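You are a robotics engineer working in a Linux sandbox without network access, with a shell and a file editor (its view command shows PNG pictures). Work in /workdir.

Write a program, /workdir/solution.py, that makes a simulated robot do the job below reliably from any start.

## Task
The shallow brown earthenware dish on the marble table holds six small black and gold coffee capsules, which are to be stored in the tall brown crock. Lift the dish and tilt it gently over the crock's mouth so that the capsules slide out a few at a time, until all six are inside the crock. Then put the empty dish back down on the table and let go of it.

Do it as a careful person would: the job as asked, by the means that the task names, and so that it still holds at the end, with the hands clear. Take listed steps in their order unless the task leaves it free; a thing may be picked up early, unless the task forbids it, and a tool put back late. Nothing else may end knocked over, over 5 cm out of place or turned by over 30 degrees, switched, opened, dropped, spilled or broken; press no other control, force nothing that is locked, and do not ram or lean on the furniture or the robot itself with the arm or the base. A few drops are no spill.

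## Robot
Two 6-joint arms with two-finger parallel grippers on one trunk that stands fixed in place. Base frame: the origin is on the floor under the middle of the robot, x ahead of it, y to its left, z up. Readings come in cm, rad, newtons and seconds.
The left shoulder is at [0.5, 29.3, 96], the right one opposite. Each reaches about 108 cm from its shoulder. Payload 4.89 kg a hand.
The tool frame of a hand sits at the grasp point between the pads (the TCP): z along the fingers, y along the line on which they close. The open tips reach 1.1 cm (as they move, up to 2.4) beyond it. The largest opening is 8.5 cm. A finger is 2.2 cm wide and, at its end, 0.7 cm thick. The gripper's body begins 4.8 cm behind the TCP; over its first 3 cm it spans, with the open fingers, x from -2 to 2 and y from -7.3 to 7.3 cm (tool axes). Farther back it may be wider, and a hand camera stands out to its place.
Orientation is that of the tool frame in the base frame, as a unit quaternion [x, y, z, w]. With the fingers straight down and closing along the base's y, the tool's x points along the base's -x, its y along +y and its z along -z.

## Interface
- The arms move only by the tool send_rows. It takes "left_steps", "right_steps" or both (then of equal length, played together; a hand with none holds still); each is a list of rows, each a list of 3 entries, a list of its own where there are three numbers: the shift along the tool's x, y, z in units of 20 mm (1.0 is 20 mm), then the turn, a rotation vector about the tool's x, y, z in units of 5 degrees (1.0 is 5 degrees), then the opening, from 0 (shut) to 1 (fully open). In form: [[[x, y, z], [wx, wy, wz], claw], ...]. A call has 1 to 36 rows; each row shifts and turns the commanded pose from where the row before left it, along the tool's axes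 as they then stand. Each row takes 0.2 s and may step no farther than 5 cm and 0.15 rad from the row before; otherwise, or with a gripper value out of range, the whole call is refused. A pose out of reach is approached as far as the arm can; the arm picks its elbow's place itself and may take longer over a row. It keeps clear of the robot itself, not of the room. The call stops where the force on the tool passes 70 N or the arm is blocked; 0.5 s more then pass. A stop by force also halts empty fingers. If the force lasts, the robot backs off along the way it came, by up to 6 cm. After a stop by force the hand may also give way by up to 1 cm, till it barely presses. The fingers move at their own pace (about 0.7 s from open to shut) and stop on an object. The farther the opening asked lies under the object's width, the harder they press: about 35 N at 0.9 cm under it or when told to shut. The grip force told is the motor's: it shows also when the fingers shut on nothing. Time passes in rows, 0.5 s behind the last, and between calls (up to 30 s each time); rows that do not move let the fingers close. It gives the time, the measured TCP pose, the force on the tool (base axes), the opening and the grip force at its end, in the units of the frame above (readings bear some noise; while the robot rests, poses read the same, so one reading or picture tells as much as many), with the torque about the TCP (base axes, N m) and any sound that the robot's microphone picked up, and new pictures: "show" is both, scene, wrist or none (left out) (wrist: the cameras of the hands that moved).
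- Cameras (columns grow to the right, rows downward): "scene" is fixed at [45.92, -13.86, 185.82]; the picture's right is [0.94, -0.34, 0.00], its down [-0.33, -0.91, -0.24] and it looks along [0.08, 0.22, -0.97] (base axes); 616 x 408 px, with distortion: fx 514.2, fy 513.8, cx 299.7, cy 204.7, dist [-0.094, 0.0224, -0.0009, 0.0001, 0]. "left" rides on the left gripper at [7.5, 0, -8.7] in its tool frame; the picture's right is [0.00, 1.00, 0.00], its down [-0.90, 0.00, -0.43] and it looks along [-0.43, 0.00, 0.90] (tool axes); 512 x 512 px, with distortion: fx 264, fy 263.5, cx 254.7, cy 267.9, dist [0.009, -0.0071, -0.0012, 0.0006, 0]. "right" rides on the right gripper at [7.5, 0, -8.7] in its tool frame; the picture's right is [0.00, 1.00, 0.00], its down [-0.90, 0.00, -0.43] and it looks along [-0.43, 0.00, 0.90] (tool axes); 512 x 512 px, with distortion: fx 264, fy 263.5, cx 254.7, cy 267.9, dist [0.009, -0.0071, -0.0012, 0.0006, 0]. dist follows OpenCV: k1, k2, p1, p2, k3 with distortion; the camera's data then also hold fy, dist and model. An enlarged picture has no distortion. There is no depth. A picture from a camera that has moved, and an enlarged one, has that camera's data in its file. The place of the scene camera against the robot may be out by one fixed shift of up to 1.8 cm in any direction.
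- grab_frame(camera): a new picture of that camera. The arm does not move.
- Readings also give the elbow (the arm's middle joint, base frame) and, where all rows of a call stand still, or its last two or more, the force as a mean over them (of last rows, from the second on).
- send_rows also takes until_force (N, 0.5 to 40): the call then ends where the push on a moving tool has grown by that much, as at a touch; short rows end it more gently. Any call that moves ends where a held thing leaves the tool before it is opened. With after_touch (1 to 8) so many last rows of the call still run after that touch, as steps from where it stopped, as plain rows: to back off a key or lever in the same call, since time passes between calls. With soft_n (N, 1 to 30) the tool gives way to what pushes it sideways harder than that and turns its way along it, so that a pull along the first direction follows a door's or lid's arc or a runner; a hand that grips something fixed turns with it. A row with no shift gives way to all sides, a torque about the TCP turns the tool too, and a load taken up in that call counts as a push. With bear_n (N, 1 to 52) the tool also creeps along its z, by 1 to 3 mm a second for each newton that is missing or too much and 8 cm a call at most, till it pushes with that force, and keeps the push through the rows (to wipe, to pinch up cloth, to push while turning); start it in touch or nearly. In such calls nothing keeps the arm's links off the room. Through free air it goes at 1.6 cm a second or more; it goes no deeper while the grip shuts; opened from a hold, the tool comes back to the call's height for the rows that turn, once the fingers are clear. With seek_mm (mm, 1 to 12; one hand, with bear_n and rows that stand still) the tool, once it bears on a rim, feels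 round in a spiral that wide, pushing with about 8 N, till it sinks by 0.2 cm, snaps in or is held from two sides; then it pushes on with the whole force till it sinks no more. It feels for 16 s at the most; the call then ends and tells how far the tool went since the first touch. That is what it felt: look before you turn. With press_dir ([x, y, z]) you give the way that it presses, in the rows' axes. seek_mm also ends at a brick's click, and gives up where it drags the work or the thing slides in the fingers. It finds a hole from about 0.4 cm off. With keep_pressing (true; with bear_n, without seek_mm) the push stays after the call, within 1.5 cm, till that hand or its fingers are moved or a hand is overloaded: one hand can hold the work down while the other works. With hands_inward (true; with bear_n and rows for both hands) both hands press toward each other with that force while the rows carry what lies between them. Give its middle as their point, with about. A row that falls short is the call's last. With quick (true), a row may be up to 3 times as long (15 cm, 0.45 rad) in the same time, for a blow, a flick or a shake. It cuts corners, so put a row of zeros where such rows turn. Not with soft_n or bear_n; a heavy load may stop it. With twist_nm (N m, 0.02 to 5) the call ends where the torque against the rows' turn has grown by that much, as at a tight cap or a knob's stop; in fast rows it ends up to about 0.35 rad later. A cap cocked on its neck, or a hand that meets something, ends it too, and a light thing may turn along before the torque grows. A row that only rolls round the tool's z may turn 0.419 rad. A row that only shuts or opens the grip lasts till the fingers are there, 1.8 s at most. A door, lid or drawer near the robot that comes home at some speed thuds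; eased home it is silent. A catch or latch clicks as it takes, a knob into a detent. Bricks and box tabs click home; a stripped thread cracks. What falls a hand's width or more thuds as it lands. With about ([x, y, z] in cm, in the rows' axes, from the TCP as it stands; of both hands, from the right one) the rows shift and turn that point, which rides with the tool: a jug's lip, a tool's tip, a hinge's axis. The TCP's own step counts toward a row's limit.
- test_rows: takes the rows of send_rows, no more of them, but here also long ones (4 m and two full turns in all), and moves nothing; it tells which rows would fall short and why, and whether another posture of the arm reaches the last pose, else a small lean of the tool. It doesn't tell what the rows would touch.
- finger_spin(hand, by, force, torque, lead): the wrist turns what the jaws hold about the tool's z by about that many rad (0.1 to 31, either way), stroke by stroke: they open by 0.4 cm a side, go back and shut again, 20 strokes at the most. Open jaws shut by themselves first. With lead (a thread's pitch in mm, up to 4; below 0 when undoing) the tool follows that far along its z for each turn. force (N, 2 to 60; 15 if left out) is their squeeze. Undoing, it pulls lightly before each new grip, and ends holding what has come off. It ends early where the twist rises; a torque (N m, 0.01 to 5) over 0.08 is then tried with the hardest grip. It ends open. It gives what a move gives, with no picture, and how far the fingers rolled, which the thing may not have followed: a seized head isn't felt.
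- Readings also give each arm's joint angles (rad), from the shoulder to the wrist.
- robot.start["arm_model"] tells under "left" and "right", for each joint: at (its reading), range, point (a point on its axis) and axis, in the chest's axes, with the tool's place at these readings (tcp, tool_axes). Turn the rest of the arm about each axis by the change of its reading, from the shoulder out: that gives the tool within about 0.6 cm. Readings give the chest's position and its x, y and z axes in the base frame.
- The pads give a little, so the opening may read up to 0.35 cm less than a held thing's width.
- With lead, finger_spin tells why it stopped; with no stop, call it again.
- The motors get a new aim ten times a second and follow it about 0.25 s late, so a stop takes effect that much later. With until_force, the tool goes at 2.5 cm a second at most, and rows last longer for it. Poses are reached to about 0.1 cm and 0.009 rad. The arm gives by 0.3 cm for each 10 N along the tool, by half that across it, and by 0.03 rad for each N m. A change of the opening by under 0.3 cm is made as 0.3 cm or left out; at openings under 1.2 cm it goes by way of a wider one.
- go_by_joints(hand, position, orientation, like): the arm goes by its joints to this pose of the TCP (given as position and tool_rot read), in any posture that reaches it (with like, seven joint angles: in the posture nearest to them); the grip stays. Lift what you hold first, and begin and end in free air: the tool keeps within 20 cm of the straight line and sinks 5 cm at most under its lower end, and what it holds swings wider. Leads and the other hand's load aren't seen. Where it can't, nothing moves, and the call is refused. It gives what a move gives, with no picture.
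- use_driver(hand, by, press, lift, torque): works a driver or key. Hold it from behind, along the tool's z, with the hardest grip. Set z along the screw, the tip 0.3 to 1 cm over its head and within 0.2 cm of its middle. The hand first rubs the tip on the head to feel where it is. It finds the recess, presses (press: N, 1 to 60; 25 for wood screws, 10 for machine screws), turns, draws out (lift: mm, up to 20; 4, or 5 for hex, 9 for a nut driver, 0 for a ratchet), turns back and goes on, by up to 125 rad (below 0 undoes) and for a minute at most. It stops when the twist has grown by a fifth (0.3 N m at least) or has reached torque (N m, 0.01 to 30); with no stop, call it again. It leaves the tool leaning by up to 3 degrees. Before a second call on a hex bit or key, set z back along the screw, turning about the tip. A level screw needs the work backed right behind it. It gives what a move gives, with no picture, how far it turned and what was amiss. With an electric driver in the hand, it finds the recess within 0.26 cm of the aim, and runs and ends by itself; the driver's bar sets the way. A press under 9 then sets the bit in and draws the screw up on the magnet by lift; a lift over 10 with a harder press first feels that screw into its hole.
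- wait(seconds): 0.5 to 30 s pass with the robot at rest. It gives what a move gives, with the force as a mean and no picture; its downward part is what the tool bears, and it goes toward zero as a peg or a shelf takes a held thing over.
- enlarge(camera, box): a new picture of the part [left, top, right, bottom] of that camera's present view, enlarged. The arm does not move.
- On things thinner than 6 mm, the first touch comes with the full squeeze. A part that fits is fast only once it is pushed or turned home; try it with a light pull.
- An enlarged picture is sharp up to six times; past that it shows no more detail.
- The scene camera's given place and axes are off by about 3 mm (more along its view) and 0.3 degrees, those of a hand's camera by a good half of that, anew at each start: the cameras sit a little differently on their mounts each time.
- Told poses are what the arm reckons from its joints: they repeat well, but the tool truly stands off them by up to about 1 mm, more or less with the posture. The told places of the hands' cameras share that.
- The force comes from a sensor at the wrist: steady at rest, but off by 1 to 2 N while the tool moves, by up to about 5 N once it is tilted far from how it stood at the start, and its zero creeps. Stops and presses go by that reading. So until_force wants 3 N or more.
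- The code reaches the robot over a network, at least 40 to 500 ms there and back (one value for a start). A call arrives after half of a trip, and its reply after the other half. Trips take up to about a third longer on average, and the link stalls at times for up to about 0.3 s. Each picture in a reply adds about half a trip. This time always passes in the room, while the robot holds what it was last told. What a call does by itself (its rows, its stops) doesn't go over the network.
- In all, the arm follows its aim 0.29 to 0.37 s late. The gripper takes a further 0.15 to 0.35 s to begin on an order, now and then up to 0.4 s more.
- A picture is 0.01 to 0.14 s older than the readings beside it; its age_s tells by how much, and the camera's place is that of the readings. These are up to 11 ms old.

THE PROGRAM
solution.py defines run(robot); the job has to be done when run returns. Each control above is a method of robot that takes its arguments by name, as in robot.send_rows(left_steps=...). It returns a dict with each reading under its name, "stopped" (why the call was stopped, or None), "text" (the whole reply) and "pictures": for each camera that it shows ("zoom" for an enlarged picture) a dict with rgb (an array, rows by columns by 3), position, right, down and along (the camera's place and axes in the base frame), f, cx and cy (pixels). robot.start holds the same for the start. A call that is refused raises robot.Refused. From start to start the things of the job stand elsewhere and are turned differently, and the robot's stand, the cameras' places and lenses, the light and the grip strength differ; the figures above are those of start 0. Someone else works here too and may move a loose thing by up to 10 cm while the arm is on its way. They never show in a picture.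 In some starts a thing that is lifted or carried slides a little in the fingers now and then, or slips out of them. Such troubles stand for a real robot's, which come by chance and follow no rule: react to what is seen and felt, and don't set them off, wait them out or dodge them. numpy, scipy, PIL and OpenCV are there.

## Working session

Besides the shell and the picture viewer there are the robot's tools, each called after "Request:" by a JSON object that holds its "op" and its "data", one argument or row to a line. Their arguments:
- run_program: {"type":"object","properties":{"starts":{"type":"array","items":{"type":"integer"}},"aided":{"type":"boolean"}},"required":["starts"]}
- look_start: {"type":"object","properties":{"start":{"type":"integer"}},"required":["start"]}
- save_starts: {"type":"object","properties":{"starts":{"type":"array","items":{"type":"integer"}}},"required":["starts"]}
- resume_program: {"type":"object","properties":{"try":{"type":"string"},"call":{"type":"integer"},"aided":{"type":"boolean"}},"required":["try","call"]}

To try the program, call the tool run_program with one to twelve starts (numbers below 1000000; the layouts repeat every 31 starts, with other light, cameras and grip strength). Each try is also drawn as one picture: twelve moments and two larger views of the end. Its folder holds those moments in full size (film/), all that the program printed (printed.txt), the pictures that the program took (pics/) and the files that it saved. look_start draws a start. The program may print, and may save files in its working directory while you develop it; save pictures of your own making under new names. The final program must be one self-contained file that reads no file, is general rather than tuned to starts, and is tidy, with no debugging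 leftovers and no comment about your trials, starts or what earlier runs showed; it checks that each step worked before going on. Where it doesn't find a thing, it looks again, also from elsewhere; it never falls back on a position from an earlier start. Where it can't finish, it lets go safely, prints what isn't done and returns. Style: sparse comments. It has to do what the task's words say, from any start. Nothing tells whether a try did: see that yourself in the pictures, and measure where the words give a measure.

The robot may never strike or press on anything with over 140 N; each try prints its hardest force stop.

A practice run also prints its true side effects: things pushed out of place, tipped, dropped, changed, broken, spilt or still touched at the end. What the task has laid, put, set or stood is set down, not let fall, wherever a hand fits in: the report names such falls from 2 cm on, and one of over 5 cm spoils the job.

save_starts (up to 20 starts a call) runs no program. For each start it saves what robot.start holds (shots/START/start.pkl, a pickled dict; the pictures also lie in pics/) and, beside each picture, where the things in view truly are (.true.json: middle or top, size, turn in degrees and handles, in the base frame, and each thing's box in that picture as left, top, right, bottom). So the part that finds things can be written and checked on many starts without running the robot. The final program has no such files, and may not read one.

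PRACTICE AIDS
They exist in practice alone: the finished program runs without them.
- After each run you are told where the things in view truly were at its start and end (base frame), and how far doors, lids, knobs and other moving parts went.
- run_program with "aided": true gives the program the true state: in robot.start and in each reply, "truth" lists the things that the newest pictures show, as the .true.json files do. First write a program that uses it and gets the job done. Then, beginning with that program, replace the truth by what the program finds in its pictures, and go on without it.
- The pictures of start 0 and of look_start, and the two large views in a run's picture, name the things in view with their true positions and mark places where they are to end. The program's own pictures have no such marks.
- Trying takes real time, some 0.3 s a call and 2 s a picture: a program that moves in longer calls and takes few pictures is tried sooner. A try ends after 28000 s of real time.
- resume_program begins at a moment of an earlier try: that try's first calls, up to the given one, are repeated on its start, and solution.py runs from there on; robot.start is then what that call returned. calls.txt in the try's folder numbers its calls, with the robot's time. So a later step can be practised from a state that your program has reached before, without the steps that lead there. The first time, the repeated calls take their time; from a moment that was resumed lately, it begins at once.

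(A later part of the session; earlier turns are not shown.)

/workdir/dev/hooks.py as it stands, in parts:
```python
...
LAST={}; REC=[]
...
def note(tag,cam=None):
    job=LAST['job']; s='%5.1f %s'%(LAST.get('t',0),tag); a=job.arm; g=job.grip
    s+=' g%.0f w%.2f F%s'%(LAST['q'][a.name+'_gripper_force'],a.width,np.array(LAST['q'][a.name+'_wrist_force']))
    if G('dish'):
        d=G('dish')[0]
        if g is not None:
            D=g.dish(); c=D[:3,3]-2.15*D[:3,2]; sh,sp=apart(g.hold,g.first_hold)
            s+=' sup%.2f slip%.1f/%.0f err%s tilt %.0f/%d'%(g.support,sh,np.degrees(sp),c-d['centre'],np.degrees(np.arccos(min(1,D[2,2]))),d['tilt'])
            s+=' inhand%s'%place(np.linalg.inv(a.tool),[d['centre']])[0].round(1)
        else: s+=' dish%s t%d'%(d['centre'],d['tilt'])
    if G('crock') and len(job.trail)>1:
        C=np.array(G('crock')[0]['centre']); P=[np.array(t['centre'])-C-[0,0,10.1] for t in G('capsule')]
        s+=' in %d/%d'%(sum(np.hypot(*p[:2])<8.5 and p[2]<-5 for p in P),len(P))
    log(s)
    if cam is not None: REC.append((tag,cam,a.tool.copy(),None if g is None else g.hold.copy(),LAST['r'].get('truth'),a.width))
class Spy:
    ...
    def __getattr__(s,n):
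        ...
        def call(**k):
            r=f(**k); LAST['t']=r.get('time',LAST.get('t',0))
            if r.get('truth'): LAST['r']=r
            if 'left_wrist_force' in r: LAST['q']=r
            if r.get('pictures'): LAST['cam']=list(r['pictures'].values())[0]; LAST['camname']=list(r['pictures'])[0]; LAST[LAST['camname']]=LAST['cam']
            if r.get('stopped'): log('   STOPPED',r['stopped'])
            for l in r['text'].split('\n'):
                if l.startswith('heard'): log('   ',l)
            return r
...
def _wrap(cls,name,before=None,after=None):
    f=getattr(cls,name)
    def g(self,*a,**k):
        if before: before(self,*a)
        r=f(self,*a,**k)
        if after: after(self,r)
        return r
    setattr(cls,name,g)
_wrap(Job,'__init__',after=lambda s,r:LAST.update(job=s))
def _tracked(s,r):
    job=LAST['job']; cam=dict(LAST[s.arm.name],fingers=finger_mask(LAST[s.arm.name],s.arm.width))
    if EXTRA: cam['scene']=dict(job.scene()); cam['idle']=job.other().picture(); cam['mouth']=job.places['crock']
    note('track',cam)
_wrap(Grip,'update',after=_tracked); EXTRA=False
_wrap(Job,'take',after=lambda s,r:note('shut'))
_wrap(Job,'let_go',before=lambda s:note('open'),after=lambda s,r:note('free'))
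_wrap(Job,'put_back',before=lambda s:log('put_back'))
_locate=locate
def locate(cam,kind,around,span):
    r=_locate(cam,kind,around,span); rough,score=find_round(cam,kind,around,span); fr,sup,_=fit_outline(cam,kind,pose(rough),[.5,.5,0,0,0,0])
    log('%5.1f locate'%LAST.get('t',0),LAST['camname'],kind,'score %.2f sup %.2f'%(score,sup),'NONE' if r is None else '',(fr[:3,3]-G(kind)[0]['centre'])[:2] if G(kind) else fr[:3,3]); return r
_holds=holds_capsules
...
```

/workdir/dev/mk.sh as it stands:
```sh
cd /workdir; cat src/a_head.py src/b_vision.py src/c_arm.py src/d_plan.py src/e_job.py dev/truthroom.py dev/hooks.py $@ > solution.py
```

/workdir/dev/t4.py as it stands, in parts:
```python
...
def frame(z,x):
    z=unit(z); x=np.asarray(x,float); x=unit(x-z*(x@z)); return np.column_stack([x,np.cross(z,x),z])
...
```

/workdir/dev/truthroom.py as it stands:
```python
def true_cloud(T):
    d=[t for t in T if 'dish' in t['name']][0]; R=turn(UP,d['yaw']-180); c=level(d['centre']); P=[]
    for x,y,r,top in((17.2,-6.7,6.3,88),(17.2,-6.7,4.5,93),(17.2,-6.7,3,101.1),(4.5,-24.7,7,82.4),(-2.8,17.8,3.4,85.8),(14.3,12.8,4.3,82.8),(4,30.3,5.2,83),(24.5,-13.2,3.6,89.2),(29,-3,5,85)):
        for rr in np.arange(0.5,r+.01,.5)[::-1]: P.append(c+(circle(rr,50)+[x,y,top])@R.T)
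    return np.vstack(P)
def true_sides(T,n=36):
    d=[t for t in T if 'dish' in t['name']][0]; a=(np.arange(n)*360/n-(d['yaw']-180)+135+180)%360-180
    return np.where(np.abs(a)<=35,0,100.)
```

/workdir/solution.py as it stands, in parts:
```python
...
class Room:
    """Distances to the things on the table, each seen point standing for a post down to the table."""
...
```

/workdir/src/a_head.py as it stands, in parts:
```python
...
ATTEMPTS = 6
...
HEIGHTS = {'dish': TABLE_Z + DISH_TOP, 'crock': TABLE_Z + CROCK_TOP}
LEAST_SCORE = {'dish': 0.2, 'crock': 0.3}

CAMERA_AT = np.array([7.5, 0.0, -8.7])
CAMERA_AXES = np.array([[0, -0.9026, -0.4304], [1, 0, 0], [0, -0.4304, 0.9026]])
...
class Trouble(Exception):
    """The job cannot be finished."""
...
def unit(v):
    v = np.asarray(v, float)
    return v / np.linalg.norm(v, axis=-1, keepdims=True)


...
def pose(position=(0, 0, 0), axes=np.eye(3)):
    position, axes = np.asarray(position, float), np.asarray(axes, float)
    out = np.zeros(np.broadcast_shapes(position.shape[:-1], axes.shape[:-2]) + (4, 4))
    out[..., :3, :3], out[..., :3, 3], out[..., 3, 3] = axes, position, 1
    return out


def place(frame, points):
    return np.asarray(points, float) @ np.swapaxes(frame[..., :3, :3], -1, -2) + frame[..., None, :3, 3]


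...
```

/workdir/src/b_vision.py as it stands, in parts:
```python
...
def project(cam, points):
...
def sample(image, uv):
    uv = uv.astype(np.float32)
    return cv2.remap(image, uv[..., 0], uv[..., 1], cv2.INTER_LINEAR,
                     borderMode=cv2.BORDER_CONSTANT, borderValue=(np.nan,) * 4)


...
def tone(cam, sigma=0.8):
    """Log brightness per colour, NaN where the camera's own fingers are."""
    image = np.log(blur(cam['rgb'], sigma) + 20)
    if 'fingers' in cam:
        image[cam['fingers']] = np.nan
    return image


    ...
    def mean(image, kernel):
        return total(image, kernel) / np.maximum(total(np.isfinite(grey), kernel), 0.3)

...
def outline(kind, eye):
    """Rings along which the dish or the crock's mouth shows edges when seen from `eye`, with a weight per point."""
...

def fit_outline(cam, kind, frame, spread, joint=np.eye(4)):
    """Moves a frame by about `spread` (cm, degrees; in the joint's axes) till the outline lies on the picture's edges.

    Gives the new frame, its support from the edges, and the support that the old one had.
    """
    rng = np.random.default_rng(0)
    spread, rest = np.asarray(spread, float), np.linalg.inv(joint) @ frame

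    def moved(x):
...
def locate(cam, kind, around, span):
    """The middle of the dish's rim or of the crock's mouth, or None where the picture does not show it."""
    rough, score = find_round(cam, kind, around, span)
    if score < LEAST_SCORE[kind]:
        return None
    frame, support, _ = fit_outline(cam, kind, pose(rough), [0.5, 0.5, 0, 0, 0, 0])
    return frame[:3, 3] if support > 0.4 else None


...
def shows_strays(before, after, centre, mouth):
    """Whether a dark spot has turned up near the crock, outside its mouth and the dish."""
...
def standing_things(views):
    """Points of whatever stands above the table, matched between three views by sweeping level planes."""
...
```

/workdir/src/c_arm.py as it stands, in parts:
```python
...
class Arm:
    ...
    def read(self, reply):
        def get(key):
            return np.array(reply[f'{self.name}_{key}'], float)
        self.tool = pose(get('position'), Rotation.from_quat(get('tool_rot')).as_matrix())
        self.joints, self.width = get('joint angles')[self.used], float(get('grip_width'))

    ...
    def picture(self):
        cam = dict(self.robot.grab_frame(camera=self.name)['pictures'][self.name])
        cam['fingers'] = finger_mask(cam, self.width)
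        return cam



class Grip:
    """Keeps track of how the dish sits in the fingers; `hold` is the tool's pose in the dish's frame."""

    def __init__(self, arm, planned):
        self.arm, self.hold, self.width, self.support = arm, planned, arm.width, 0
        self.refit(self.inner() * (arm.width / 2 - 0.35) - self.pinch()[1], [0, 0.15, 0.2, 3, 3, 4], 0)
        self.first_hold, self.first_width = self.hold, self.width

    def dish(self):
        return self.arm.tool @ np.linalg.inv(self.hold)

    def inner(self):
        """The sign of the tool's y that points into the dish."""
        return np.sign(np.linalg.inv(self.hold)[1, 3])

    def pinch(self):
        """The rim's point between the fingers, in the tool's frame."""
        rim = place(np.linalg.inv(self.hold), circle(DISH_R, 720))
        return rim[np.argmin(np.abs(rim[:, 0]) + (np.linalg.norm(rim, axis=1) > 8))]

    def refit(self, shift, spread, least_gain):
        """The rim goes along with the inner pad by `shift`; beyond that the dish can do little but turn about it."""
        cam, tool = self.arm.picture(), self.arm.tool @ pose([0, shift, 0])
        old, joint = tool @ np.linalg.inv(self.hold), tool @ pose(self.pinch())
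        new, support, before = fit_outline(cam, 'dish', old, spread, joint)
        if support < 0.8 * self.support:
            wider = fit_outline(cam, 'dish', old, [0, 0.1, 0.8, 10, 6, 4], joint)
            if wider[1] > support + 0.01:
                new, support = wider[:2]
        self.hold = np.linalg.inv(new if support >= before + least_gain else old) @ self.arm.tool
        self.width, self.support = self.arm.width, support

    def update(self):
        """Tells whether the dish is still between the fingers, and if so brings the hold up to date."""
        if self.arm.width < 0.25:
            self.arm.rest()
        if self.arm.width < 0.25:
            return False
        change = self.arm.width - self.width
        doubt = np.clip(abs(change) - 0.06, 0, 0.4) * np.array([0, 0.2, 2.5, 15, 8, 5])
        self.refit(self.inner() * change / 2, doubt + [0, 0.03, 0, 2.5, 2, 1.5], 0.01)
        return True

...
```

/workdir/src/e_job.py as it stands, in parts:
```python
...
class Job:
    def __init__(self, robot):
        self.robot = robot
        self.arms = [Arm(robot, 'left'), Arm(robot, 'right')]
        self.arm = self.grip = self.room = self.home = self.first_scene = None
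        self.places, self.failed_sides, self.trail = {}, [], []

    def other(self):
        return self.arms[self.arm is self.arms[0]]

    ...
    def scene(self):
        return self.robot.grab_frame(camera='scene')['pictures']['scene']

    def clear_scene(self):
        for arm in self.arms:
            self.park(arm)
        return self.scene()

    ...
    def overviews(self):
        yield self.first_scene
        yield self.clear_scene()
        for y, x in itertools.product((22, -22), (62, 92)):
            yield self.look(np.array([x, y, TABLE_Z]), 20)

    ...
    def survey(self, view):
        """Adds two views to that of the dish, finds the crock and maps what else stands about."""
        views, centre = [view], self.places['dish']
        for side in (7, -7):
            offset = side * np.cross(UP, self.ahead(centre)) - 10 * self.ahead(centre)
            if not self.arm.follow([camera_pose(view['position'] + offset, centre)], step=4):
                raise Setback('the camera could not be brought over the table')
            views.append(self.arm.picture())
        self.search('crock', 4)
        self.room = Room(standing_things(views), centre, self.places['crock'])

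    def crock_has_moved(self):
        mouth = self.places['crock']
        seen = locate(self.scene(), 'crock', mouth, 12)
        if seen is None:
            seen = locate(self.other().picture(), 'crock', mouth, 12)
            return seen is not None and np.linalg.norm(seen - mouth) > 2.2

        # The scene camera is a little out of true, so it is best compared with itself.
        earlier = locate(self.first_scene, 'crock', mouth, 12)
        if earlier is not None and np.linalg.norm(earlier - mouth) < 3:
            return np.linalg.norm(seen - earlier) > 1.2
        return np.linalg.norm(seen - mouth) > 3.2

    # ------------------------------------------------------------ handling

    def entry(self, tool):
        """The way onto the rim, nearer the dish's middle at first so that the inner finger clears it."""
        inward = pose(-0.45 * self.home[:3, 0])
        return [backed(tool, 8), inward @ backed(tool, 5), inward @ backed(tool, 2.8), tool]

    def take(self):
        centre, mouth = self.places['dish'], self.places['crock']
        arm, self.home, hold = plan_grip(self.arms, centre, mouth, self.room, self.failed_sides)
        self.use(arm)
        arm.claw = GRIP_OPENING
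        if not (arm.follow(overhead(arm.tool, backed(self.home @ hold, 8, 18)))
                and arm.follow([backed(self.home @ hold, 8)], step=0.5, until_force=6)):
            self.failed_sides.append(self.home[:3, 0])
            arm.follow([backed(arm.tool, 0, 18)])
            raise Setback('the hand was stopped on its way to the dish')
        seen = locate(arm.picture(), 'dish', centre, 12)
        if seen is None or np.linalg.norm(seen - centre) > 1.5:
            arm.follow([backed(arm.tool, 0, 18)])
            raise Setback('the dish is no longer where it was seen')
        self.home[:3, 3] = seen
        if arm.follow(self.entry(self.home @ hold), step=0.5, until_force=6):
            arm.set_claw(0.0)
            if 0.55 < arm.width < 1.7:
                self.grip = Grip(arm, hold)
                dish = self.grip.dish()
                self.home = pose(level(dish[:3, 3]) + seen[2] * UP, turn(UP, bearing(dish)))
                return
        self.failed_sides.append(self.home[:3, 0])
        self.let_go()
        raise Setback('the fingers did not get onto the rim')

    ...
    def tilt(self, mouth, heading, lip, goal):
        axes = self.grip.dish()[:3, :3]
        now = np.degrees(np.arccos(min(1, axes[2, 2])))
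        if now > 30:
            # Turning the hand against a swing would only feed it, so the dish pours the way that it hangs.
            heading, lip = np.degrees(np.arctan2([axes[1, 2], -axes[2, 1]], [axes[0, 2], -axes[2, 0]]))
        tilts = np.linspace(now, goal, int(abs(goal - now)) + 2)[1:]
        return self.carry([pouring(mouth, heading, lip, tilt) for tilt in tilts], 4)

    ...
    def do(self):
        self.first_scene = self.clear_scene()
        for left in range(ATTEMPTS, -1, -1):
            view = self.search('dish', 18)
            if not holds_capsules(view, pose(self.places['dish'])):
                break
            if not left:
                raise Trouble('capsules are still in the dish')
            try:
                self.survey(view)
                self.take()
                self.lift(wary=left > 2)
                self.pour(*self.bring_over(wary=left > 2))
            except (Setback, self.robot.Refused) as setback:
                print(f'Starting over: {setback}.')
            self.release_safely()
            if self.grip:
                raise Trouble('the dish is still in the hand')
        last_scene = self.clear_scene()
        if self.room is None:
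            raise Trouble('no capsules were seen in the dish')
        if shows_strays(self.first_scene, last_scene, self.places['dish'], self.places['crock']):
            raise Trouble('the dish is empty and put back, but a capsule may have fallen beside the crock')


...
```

```bash
cd /workdir; rm -rf src_old; cp -r src src_old; python3 - <<'EOF'
import re
def sub(f,a,b):
    s=open(f).read(); assert s.count(a)==1,(f,a,s.count(a)); open(f,'w').write(s.replace(a,b))
s=open('src/b_vision.py').read()
i=s.index('def fit_outline'); j=s.index('def locate')
s=s[:i]+'''def edge_support(cam, slopes, rings, weights, frames, kind):
    """How well the rings lie along the picture's edges, for each of a batch of frames."""
    uv = project(cam, place(frames, rings.reshape(-1, 3))).reshape(len(frames), *rings.shape[:2], 2)
    t = unit(np.roll(uv, -1, 2) - np.roll(uv, 1, 2) + 1e-9)[:, weights > 0]
    dx, dy = (sample(slope, uv[:, weights > 0]) for slope in slopes)
    across, along = dx * t[..., 1:] - dy * t[..., :1], dx * t[..., :1] + dy * t[..., 1:]
    if kind == 'crock':
        across = np.maximum(-across, 0)
    edge = np.maximum(np.linalg.norm(across, axis=-1) - np.linalg.norm(along, axis=-1), 0)
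    return np.nan_to_num(edge / (edge + 0.05), nan=0.2) @ weights[weights > 0]


def fit_outline(cams, kind, frame, spread, joint=np.eye(4)):
    """Moves a frame by about `spread` (cm, degrees; in the joint's axes) till the outline lies on the pictures' edges.

    Gives the new frame, its support from the edges, and the support that the old one had.
    """
    rng = np.random.default_rng(0)
    spread, rest = np.asarray(spread, float), np.linalg.inv(joint) @ frame

    def moved(x):
        return joint @ pose(x[..., :3], Rotation.from_rotvec(x[..., 3:], degrees=True).as_matrix()) @ rest

    def support(tries):
        eyes, frames = place(np.linalg.inv(moved(x)), [cam['position'] for cam in cams]), moved(tries)
        each = [edge_support(cam, slope, *outline(kind, eye), frames, kind)
                for cam, slope, eye in zip(cams, slopes, eyes)]
        return np.average(each, axis=0, weights=VIEW_WEIGHTS[:len(cams)])

    x, cloud = np.zeros(6), rng.normal(size=(1500, 6)) * spread
    for sigma in (2.5, 1.5, 0.9):
        slopes = [np.gradient(tone(cam, sigma) * sigma, axis=(1, 0)) for cam in cams]
        for _ in range(4):
            score = support(cloud) - 0.004 * ((cloud / (spread + 1e-9)) ** 2).sum(1)
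            elite = cloud[np.argsort(-score)[:30]]
            x = elite[:8].mean(0)
            step = (elite[rng.integers(30, size=300)] - elite[rng.integers(30, size=300)]) * 0.5
            cloud = elite[rng.integers(30, size=300)] + step + rng.normal(size=(300, 6)) * spread * 0.02 * sigma
            cloud[:30] = elite
    return (moved(x), *support(np.stack([x, 0 * x])))


'''+s[j:]
s=s.replace("fit_outline(cam, kind, pose(rough)","fit_outline([cam], kind, pose(rough)")
open('src/b_vision.py','w').write(s)
sub('src/a_head.py',"LEAST_SCORE = {'dish': 0.2, 'crock': 0.3}\n","LEAST_SCORE = {'dish': 0.2, 'crock': 0.3}\nVIEW_WEIGHTS = (1.5, 1.1, 0.9)\n")
s=open('src/c_arm.py').read()
i=s.index('\n\nclass Grip'); 
s=s[:i]+'''
class Grip:
    """Keeps track of how the dish sits in the fingers; `hold` is the tool's pose in the dish's frame."""

    def __init__(self, arm, planned, take_views):
        self.arm, self.hold, self.take_views = arm, planned, take_views
        self.refit(self.inner() * (arm.width / 2 - 0.35) - self.pinch()[1], [0, 0.15, 0.2, 3, 3, 4], 0)
        self.first_hold, self.first_width = self.hold, self.width
'''+s[s.index('\n    def dish(self)'):]
i=s.index('        cam, tool = self.arm.picture(), self.arm.tool @'); j=s.index('    def update(self)')
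s=s[:i]+'''        self.views, self.width = self.take_views(), self.arm.width
        tool = self.arm.tool @ pose([0, shift, 0])
        old, joint = tool @ np.linalg.inv(self.hold), tool @ pose(self.pinch())
        new, support, before = fit_outline(self.views, 'dish', old, spread, joint)
        self.hold = np.linalg.inv(new if support >= before + least_gain else old) @ self.arm.tool

'''+s[j:]
s=s.replace("doubt + [0, 0.03, 0, 2.5, 2, 1.5], 0.01)","doubt + [0, 0.1, 0.3, 4, 6, 4], 0.01)")
open('src/c_arm.py','w').write(s)
f='src/e_job.py'
sub(f,"self.home = self.first_scene = None\n        self.places, self.failed_sides, self.trail = {}, [], []","self.home = self.overview = None\n        self.places, self.failed_sides, self.trail = {}, [], []\n        self.scene_shift = np.zeros(3)")
sub(f,"""        return self.robot.grab_frame(camera='scene')['pictures']['scene']
""","""        cam = self.robot.grab_frame(camera='scene')['pictures']['scene']
        return dict(cam, position=cam['position'] + self.scene_shift)

    def views(self):
        return [self.arm.picture(), self.scene(), self.other().picture()]
""")
sub(f,"yield self.first_scene","yield self.overview")
sub(f,"""        self.room = Room(standing_things(views), centre, self.places['crock'])
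""","""        mouth = self.places['crock']
        self.room = Room(standing_things(views), centre, mouth)

        # The scene camera is a little out of true; the crock tells by how much.
        seen = locate(self.overview, 'crock', mouth, 4)
        if seen is not None:
            self.scene_shift += mouth - seen
""")
s=open(f).read()
i=s.index('    def crock_has_moved'); j=s.index('    # ------------------------------------------------------------ handling')
s=s[:i]+'''    def crock_has_moved(self):
        mouth = self.places['crock']
        for cam, tolerance in zip(self.grip.views[1:], (1.3, 2.2)):
            seen = locate(cam, 'crock', mouth, 12)
            if seen is not None:
                return np.linalg.norm(seen - mouth) > tolerance
        return False

'''+s[j:]
open(f,'w').write(s)
sub(f,"Grip(arm, hold)","Grip(arm, hold, self.views)")
sub(f,"""        self.first_scene = self.clear_scene()
        for left in range(ATTEMPTS, -1, -1):
""","""        first_scene = self.overview = self.clear_scene()
        for left in range(ATTEMPTS, -1, -1):
""")
sub(f,"""                raise Trouble('the dish is still in the hand')
        last_scene = self.clear_scene()
""","""                raise Trouble('the dish is still in the hand')
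            self.overview = self.clear_scene()
""")
sub(f,"shows_strays(self.first_scene, last_scene,","shows_strays(first_scene, self.overview,")
# hooks
sub('dev/hooks.py',"' sup%.2f slip%.1f/%.0f err%s tilt %.0f/%d'%(g.support,","' sup%.2f slip%.1f/%.0f err%s tilt %.0f/%d'%(LAST['sup'],")
s=open('dev/hooks.py').read()
i=s.index('def _tracked'); j=s.index("_wrap(Job,'take'")
s=s[:i]+'''def _tracked(s,r):
    job=LAST['job']; cam=dict(s.views[0],scene=dict(s.views[1]),idle=dict(s.views[2]),mouth=job.places['crock'],shifted=True)
    note('track',cam)
_wrap(Grip,'update',after=_tracked)
_fit=fit_outline
def fit_outline(*a):
    r=_fit(*a); LAST['sup']=r[1]; return r
'''+s[j:]
s=s.replace("fit_outline(cam,kind,pose(rough)","fit_outline([cam],kind,pose(rough)")
s=s.replace("_wrap(Job,'take',after=lambda s,r:note('shut'))","_wrap(Job,'take',after=lambda s,r:note('shut',dict(s.grip.views[0],scene=dict(s.grip.views[1]),idle=dict(s.grip.views[2]),mouth=s.places['crock'],shifted=True)))")
s=s.replace("LAST['camname'],kind","('scene' if cam['rgb'].shape[1]>600 else LAST['camname']),kind")
s=s.replace("if r.get('truth'): LAST['r']=r","if r.get('truth'): LAST['r']=dict(truth=r['truth']+[t for t in LAST['r'].get('truth',[]) if 'capsule' not in t['name'] and t['name'] not in [u['name'] for u in r['truth']]])")
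open('dev/hooks.py','w').write(s)
EOF
sed -n 95,150p src/c_arm.py; sh dev/mk.sh; python3 -m pyflakes solution.py 2>&1 | head
```

```text
        return True

    def set_claw(self, claw):
        self.claw = claw
        self.read(self.robot.send_rows(**{f'{self.name}_steps': [[[0, 0, 0], [0, 0, 0], claw]] * 6}))

    def rest(self, seconds=0.5):
        self.read(self.robot.wait(seconds=seconds))

    def picture(self):
        cam = dict(self.robot.grab_frame(camera=self.name)['pictures'][self.name])
        cam['fingers'] = finger_mask(cam, self.width)
        return cam


class Grip:
    """Keeps track of how the dish sits in the fingers; `hold` is the tool's pose in the dish's frame."""

    def __init__(self, arm, planned, take_views):
        self.arm, self.hold, self.take_views = arm, planned, take_views
        self.refit(self.inner() * (arm.width / 2 - 0.35) - self.pinch()[1], [0, 0.15, 0.2, 3, 3, 4], 0)
        self.first_hold, self.first_width = self.hold, self.width

    def dish(self):
        return self.arm.tool @ np.linalg.inv(self.hold)

    def inner(self):
        """The sign of the tool's y that points into the dish."""
        return np.sign(np.linalg.inv(self.hold)[1, 3])

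    def pinch(self):
        """The rim's point between the fingers, in the tool's frame."""
        rim = place(np.linalg.inv(self.hold), circle(DISH_R, 720))
        return rim[np.argmin(np.abs(rim[:, 0]) + (np.linalg.norm(rim, axis=1) > 8))]

    def refit(self, shift, spread, least_gain):
        """The rim goes along with the inner pad by `shift`; beyond that the dish can do little but turn about it."""
        self.views, self.width = self.take_views(), self.arm.width
        tool = self.arm.tool @ pose([0, shift, 0])
        old, joint = tool @ np.linalg.inv(self.hold), tool @ pose(self.pinch())
        new, support, before = fit_outline(self.views, 'dish', old, spread, joint)
        self.hold = np.linalg.inv(new if support >= before + least_gain else old) @ self.arm.tool

    def update(self):
        """Tells whether the dish is still between the fingers, and if so brings the hold up to date."""
        if self.arm.width < 0.25:
            self.arm.rest()
        if self.arm.width < 0.25:
            return False
        change = self.arm.width - self.width
        doubt = np.clip(abs(change) - 0.06, 0, 0.4) * np.array([0, 0.2, 2.5, 15, 8, 5])
        self.refit(self.inner() * change / 2, doubt + [0, 0.1, 0.3, 4, 6, 4], 0.01)
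        return True

    def has_slipped(self):
        shift, spin = apart(self.hold, self.first_hold)
python3.13: No module named pyflakes
```

```bash
cd /workdir; python3 - <<'EOF'
def sub(f,a,b):
    s=open(f).read(); assert s.count(a)==1,(f,a,s.count(a)); open(f,'w').write(s.replace(a,b))
sub('src/e_job.py',"""        tilts = np.linspace(now, goal, int(abs(goal - now)) + 2)[1:]
""","""        degrees_per_row = 0.5 if 60 < goal < 100 else 1.0
        tilts = np.linspace(now, goal, int(abs(goal - now) / degrees_per_row) + 2)[1:]
""")
EOF
sh dev/mk.sh; grep -n "np.sin(np.radians(lips))" solution.py; python3 -c "import solution"
```

```text
603:    cost = (cost + 0.3 * (swings / 90) ** 2 + 8 * np.sin(np.radians(lips)) ** 2).reshape(len(joints), -1)
```

Request:
{"op": "run_program", "data": {
  "starts": [12,28,30,75,49,41,34,55],
  "aided": true
}}

```text
start 12: the program ran to its end; ended at 228 s after 127 calls; force stops 0; side effects: none; picture: runs/021_start12/film.png
truly, at the start (base frame, cm): earthenware dish middle [75.0, -16.0, 76.9], turned 180.0 degrees; salting crock middle [53.9, -1.3, 84.3], turned 180.0 degrees; coffee capsule middle [80.0, -18.5, 76.5], turned 101.0 degrees; coffee capsule middle [76.6, -21.0, 76.5], turned 129.0 degrees; coffee capsule middle [80.6, -14.4, 76.5], turned 177.0 degrees; coffee capsule middle [71.0, -16.0, 76.5], turned 180.0 degrees; coffee capsule middle [75.0, -12.0, 76.5], turned 180.0 degrees; coffee capsule middle [75.0, -16.0, 76.5], turned 180.0 degrees
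truly, at the end (base frame, cm): earthenware dish middle [74.9, -16.1, 76.9], turned -180.0 degrees; salting crock middle [53.9, -1.3, 84.3], turned 180.0 degrees; coffee capsule middle [55.5, 0.4, 76.3], turned 142.0 degrees; coffee capsule middle [58.1, -1.3, 76.4], turned -124.0 degrees; coffee capsule middle [49.0, -0.7, 76.2], turned 2.0 degrees; coffee capsule middle [55.3, -3.7, 76.3], turned 6.0 degrees; coffee capsule middle [53.5, 3.7, 76.3], turned 116.0 degrees; coffee capsule middle [51.7, 0.7, 76.3], turned 168.0 degrees
Done: the capsules are poured into the crock and the empty dish is back on the table.

start 28: the program ran to its end; ended at 265 s after 161 calls; force stops 0; side effects: none; picture: runs/021_start28/film.png
truly, at the start (base frame, cm): earthenware dish middle [80.0, 4.0, 76.9], turned 180.0 degrees; salting crock middle [59.0, 18.7, 84.3], turned 180.0 degrees; coffee capsule middle [85.0, 1.5, 76.5], turned 101.0 degrees; coffee capsule middle [81.6, -1.0, 76.5], turned 129.0 degrees; coffee capsule middle [85.6, 5.6, 76.5], turned 177.0 degrees; coffee capsule middle [76.0, 4.0, 76.5], turned 180.0 degrees; coffee capsule middle [80.0, 8.0, 76.5], turned 180.0 degrees; coffee capsule middle [80.0, 4.0, 76.5], turned 180.0 degrees
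truly, at the end (base frame, cm): earthenware dish middle [79.6, 3.6, 76.9], turned -179.0 degrees; salting crock middle [59.0, 18.7, 84.3], turned 180.0 degrees; coffee capsule middle [60.1, 14.0, 76.3], turned 176.0 degrees; coffee capsule middle [59.0, 18.0, 76.4], turned 57.0 degrees; coffee capsule middle [58.6, 22.8, 76.4], turned 54.0 degrees; coffee capsule middle [61.3, 22.2, 76.3], turned 131.0 degrees; coffee capsule middle [56.5, 15.1, 76.3], turned -28.0 degrees; coffee capsule middle [62.6, 17.0, 76.3], turned -29.0 degrees
Starting over: the dish has slipped in the fingers.
Done: the capsules are poured into the crock and the empty dish is back on the table.

start 30: the program ran to its end; ended at 226 s after 129 calls; force stops 0; side effects: none; picture: runs/021_start30/film.png
truly, at the start (base frame, cm): earthenware dish middle [96.9, 2.5, 76.9], turned -135.0 degrees; salting crock middle [71.6, -2.0, 84.3], turned -135.0 degrees; coffee capsule middle [102.2, 4.3, 76.5], turned 146.0 degrees; coffee capsule middle [101.6, 0.1, 76.5], turned 174.0 degrees; coffee capsule middle [99.8, 7.6, 76.5], turned -138.0 degrees; coffee capsule middle [94.1, -0.3, 76.5], turned -135.0 degrees; coffee capsule middle [94.1, 5.3, 76.5], turned -135.0 degrees; coffee capsule middle [96.9, 2.5, 76.5], turned -135.0 degrees
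truly, at the end (base frame, cm): earthenware dish middle [97.0, 2.5, 76.9], turned -135.0 degrees; salting crock middle [71.6, -2.0, 84.3], turned -135.0 degrees; coffee capsule middle [67.8, 0.2, 76.3], turned -99.0 degrees; coffee capsule middle [75.8, -3.2, 76.4], turned -159.0 degrees; coffee capsule middle [71.4, 1.7, 76.3], turned -119.0 degrees; coffee capsule middle [73.7, -0.8, 76.3], turned 71.0 degrees; coffee capsule middle [69.7, -6.5, 76.4], turned -107.0 degrees; coffee capsule middle [66.9, -3.0, 76.3], turned -77.0 degrees
Done: the capsules are poured into the crock and the empty dish is back on the table.

start 75: the program ran to its end; ended at 260 s after 126 calls; force stops 0; side effects: none; picture: runs/021_start75/film.png
truly, at the start (base frame, cm): earthenware dish middle [76.8, 6.8, 76.9], turned 0.0 degrees; salting crock middle [97.9, -7.9, 84.3], turned 0.0 degrees; coffee capsule middle [71.8, 9.3, 76.5], turned -79.0 degrees; coffee capsule middle [75.2, 11.8, 76.5], turned -51.0 degrees; coffee capsule middle [71.2, 5.2, 76.5], turned -3.0 degrees; coffee capsule middle [80.8, 6.8, 76.5], turned 0.0 degrees; coffee capsule middle [76.8, 2.8, 76.5], turned 0.0 degrees; coffee capsule middle [76.8, 6.8, 76.5], turned 0.0 degrees; ribbed glass middle [52.3, 20.0, 81.7], turned 0.0 degrees; teaspoon middle [44.1, 12.3, 79.7], turned -20.0 degrees
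truly, at the end (base frame, cm): earthenware dish middle [76.3, 7.2, 76.9], turned 7.0 degrees; salting crock middle [97.9, -7.9, 84.3], turned 0.0 degrees; coffee capsule middle [97.5, -3.8, 76.2], turned -47.0 degrees; coffee capsule middle [94.7, -11.5, 76.3], turned -149.0 degrees; coffee capsule middle [93.5, -8.6, 76.3], turned -180.0 degrees; coffee capsule middle [101.3, -5.6, 76.3], turned -25.0 degrees; coffee capsule middle [93.9, -5.6, 76.3], turned 12.0 degrees; coffee capsule middle [98.2, -7.9, 76.4], turned 113.0 degrees; water carafe middle [59.6, 13.5, 87.6], turned 0.0 degrees
Done: the capsules are poured into the crock and the empty dish is back on the table.

start 49: the program ran to its end; ended at 474 s after 229 calls; force stops 0; side effects: none; picture: runs/021_start49/film.png
truly, at the start (base frame, cm): earthenware dish middle [66.9, -6.8, 76.9], turned 180.0 degrees; salting crock middle [45.8, 7.9, 84.3], turned -180.0 degrees; coffee capsule middle [71.9, -9.3, 76.5], turned 101.0 degrees; coffee capsule middle [68.5, -11.8, 76.5], turned 129.0 degrees; coffee capsule middle [72.5, -5.2, 76.5], turned 177.0 degrees; coffee capsule middle [62.9, -6.8, 76.5], turned 180.0 degrees; coffee capsule middle [66.9, -2.8, 76.5], turned 180.0 degrees; coffee capsule middle [66.9, -6.8, 76.5], turned 180.0 degrees
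truly, at the end (base frame, cm): earthenware dish middle [67.1, -5.7, 76.9], turned -175.0 degrees; salting crock middle [45.8, 7.9, 84.3], turned -180.0 degrees; coffee capsule middle [72.3, -7.8, 76.5], turned 107.0 degrees; coffee capsule middle [69.1, -10.6, 76.5], turned 134.0 degrees; coffee capsule middle [72.5, -3.7, 76.5], turned -177.0 degrees; coffee capsule middle [63.1, -6.0, 76.5], turned -175.0 degrees; coffee capsule middle [66.7, -1.7, 76.5], turned -175.0 degrees; coffee capsule middle [67.0, -5.7, 76.5], turned -175.0 degrees
Starting over: the dish met something on its way to the crock.
Starting over: the dish met something on its way to the crock.
Starting over: the dish met something on its way to the crock.
Starting over: the fingers did not get onto the rim.
Starting over: the fingers did not get onto the rim.
Starting over: the fingers did not get onto the rim.
Not done: capsules are still in the dish.

start 41: the program ran to its end; ended at 617 s after 311 calls; force stops 0; side effects: none; picture: runs/021_start41/film.png
truly, at the start (base frame, cm): earthenware dish middle [75.0, 0.0, 76.9], turned 180.0 degrees; salting crock middle [54.0, 14.8, 84.3], turned 180.0 degrees; coffee capsule middle [80.0, -2.5, 76.5], turned 101.0 degrees; coffee capsule middle [76.6, -5.0, 76.5], turned 129.0 degrees; coffee capsule middle [80.6, 1.6, 76.5], turned 177.0 degrees; coffee capsule middle [71.0, 0.0, 76.5], turned 180.0 degrees; coffee capsule middle [75.0, 4.0, 76.5], turned 180.0 degrees; coffee capsule middle [75.0, 0.0, 76.5], turned 180.0 degrees
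truly, at the end (base frame, cm): earthenware dish middle [73.9, -0.4, 76.9], turned 178.0 degrees; salting crock middle [54.0, 14.8, 84.3], turned 180.0 degrees; coffee capsule middle [79.9, 0.0, 76.5], turned 110.0 degrees; coffee capsule middle [76.4, -1.2, 76.5], turned 122.0 degrees; coffee capsule middle [78.2, 3.3, 76.5], turned 169.0 degrees; coffee capsule middle [71.0, 4.5, 76.5], turned 171.0 degrees; coffee capsule middle [74.7, 5.5, 76.5], turned 179.0 degrees; coffee capsule middle [74.6, 1.9, 76.5], turned 179.0 degrees
Starting over: the dish has slipped in the fingers.
Starting over: the dish has slipped in the fingers.
Starting over: the dish met something on its way to the crock.
Starting over: the dish has slipped in the fingers.
Starting over: the dish met something on its way to the crock.
Starting over: the dish met something on its way to the crock.
Not done: capsules are still in the dish.

start 34: the program ran to its end; ended at 202 s after 124 calls; force stops 0; side effects: none; picture: runs/021_start34/film.png
truly, at the start (base frame, cm): earthenware dish middle [70.0, 4.3, 76.9], turned 180.0 degrees; salting crock middle [48.9, 19.0, 84.3], turned -180.0 degrees; coffee capsule middle [75.0, 1.8, 76.5], turned 101.0 degrees; coffee capsule middle [71.6, -0.7, 76.5], turned 129.0 degrees; coffee capsule middle [75.6, 5.9, 76.5], turned 177.0 degrees; coffee capsule middle [66.0, 4.3, 76.5], turned 180.0 degrees; coffee capsule middle [70.0, 8.3, 76.5], turned 180.0 degrees; coffee capsule middle [70.0, 4.3, 76.5], turned 180.0 degrees
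truly, at the end (base frame, cm): earthenware dish middle [69.3, 5.1, 76.9], turned -173.0 degrees; salting crock middle [48.9, 19.0, 84.3], turned -180.0 degrees; coffee capsule middle [52.9, 22.0, 76.3], turned 111.0 degrees; coffee capsule middle [44.5, 16.8, 76.2], turned 133.0 degrees; coffee capsule middle [47.2, 14.6, 76.2], turned -141.0 degrees; coffee capsule middle [48.8, 24.0, 76.3], turned 156.0 degrees; coffee capsule middle [45.6, 22.1, 76.3], turned -102.0 degrees; coffee capsule middle [44.6, 19.6, 76.2], turned -63.0 degrees
Done: the capsules are poured into the crock and the empty dish is back on the table.

start 55: the program ran to its end; ended at 203 s after 128 calls; force stops 0; side effects: none; picture: runs/021_start55/film.png
truly, at the start (base frame, cm): earthenware dish middle [96.2, 1.8, 76.9], turned -135.0 degrees; salting crock middle [70.9, -2.7, 84.3], turned -135.0 degrees; coffee capsule middle [101.5, 3.6, 76.5], turned 146.0 degrees; coffee capsule middle [100.9, -0.6, 76.5], turned 174.0 degrees; coffee capsule middle [99.1, 6.9, 76.5], turned -138.0 degrees; coffee capsule middle [93.4, -1.0, 76.5], turned -135.0 degrees; coffee capsule middle [93.4, 4.6, 76.5], turned -135.0 degrees; coffee capsule middle [96.2, 1.8, 76.5], turned -135.0 degrees
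truly, at the end (base frame, cm): earthenware dish middle [95.6, 2.0, 76.9], turned -132.0 degrees; salting crock middle [70.9, -2.7, 84.3], turned -135.0 degrees; coffee capsule middle [69.1, -5.0, 76.4], turned 23.0 degrees; coffee capsule middle [67.8, 1.0, 76.3], turned -28.0 degrees; coffee capsule middle [75.3, -5.1, 76.4], turned -159.0 degrees; coffee capsule middle [70.8, 2.1, 76.3], turned -12.0 degrees; coffee capsule middle [74.0, -2.0, 76.4], turned 176.0 degrees; coffee capsule middle [65.8, -2.2, 76.3], turned 125.0 degrees
Done: the capsules are poured into the crock and the empty dish is back on the table.
```

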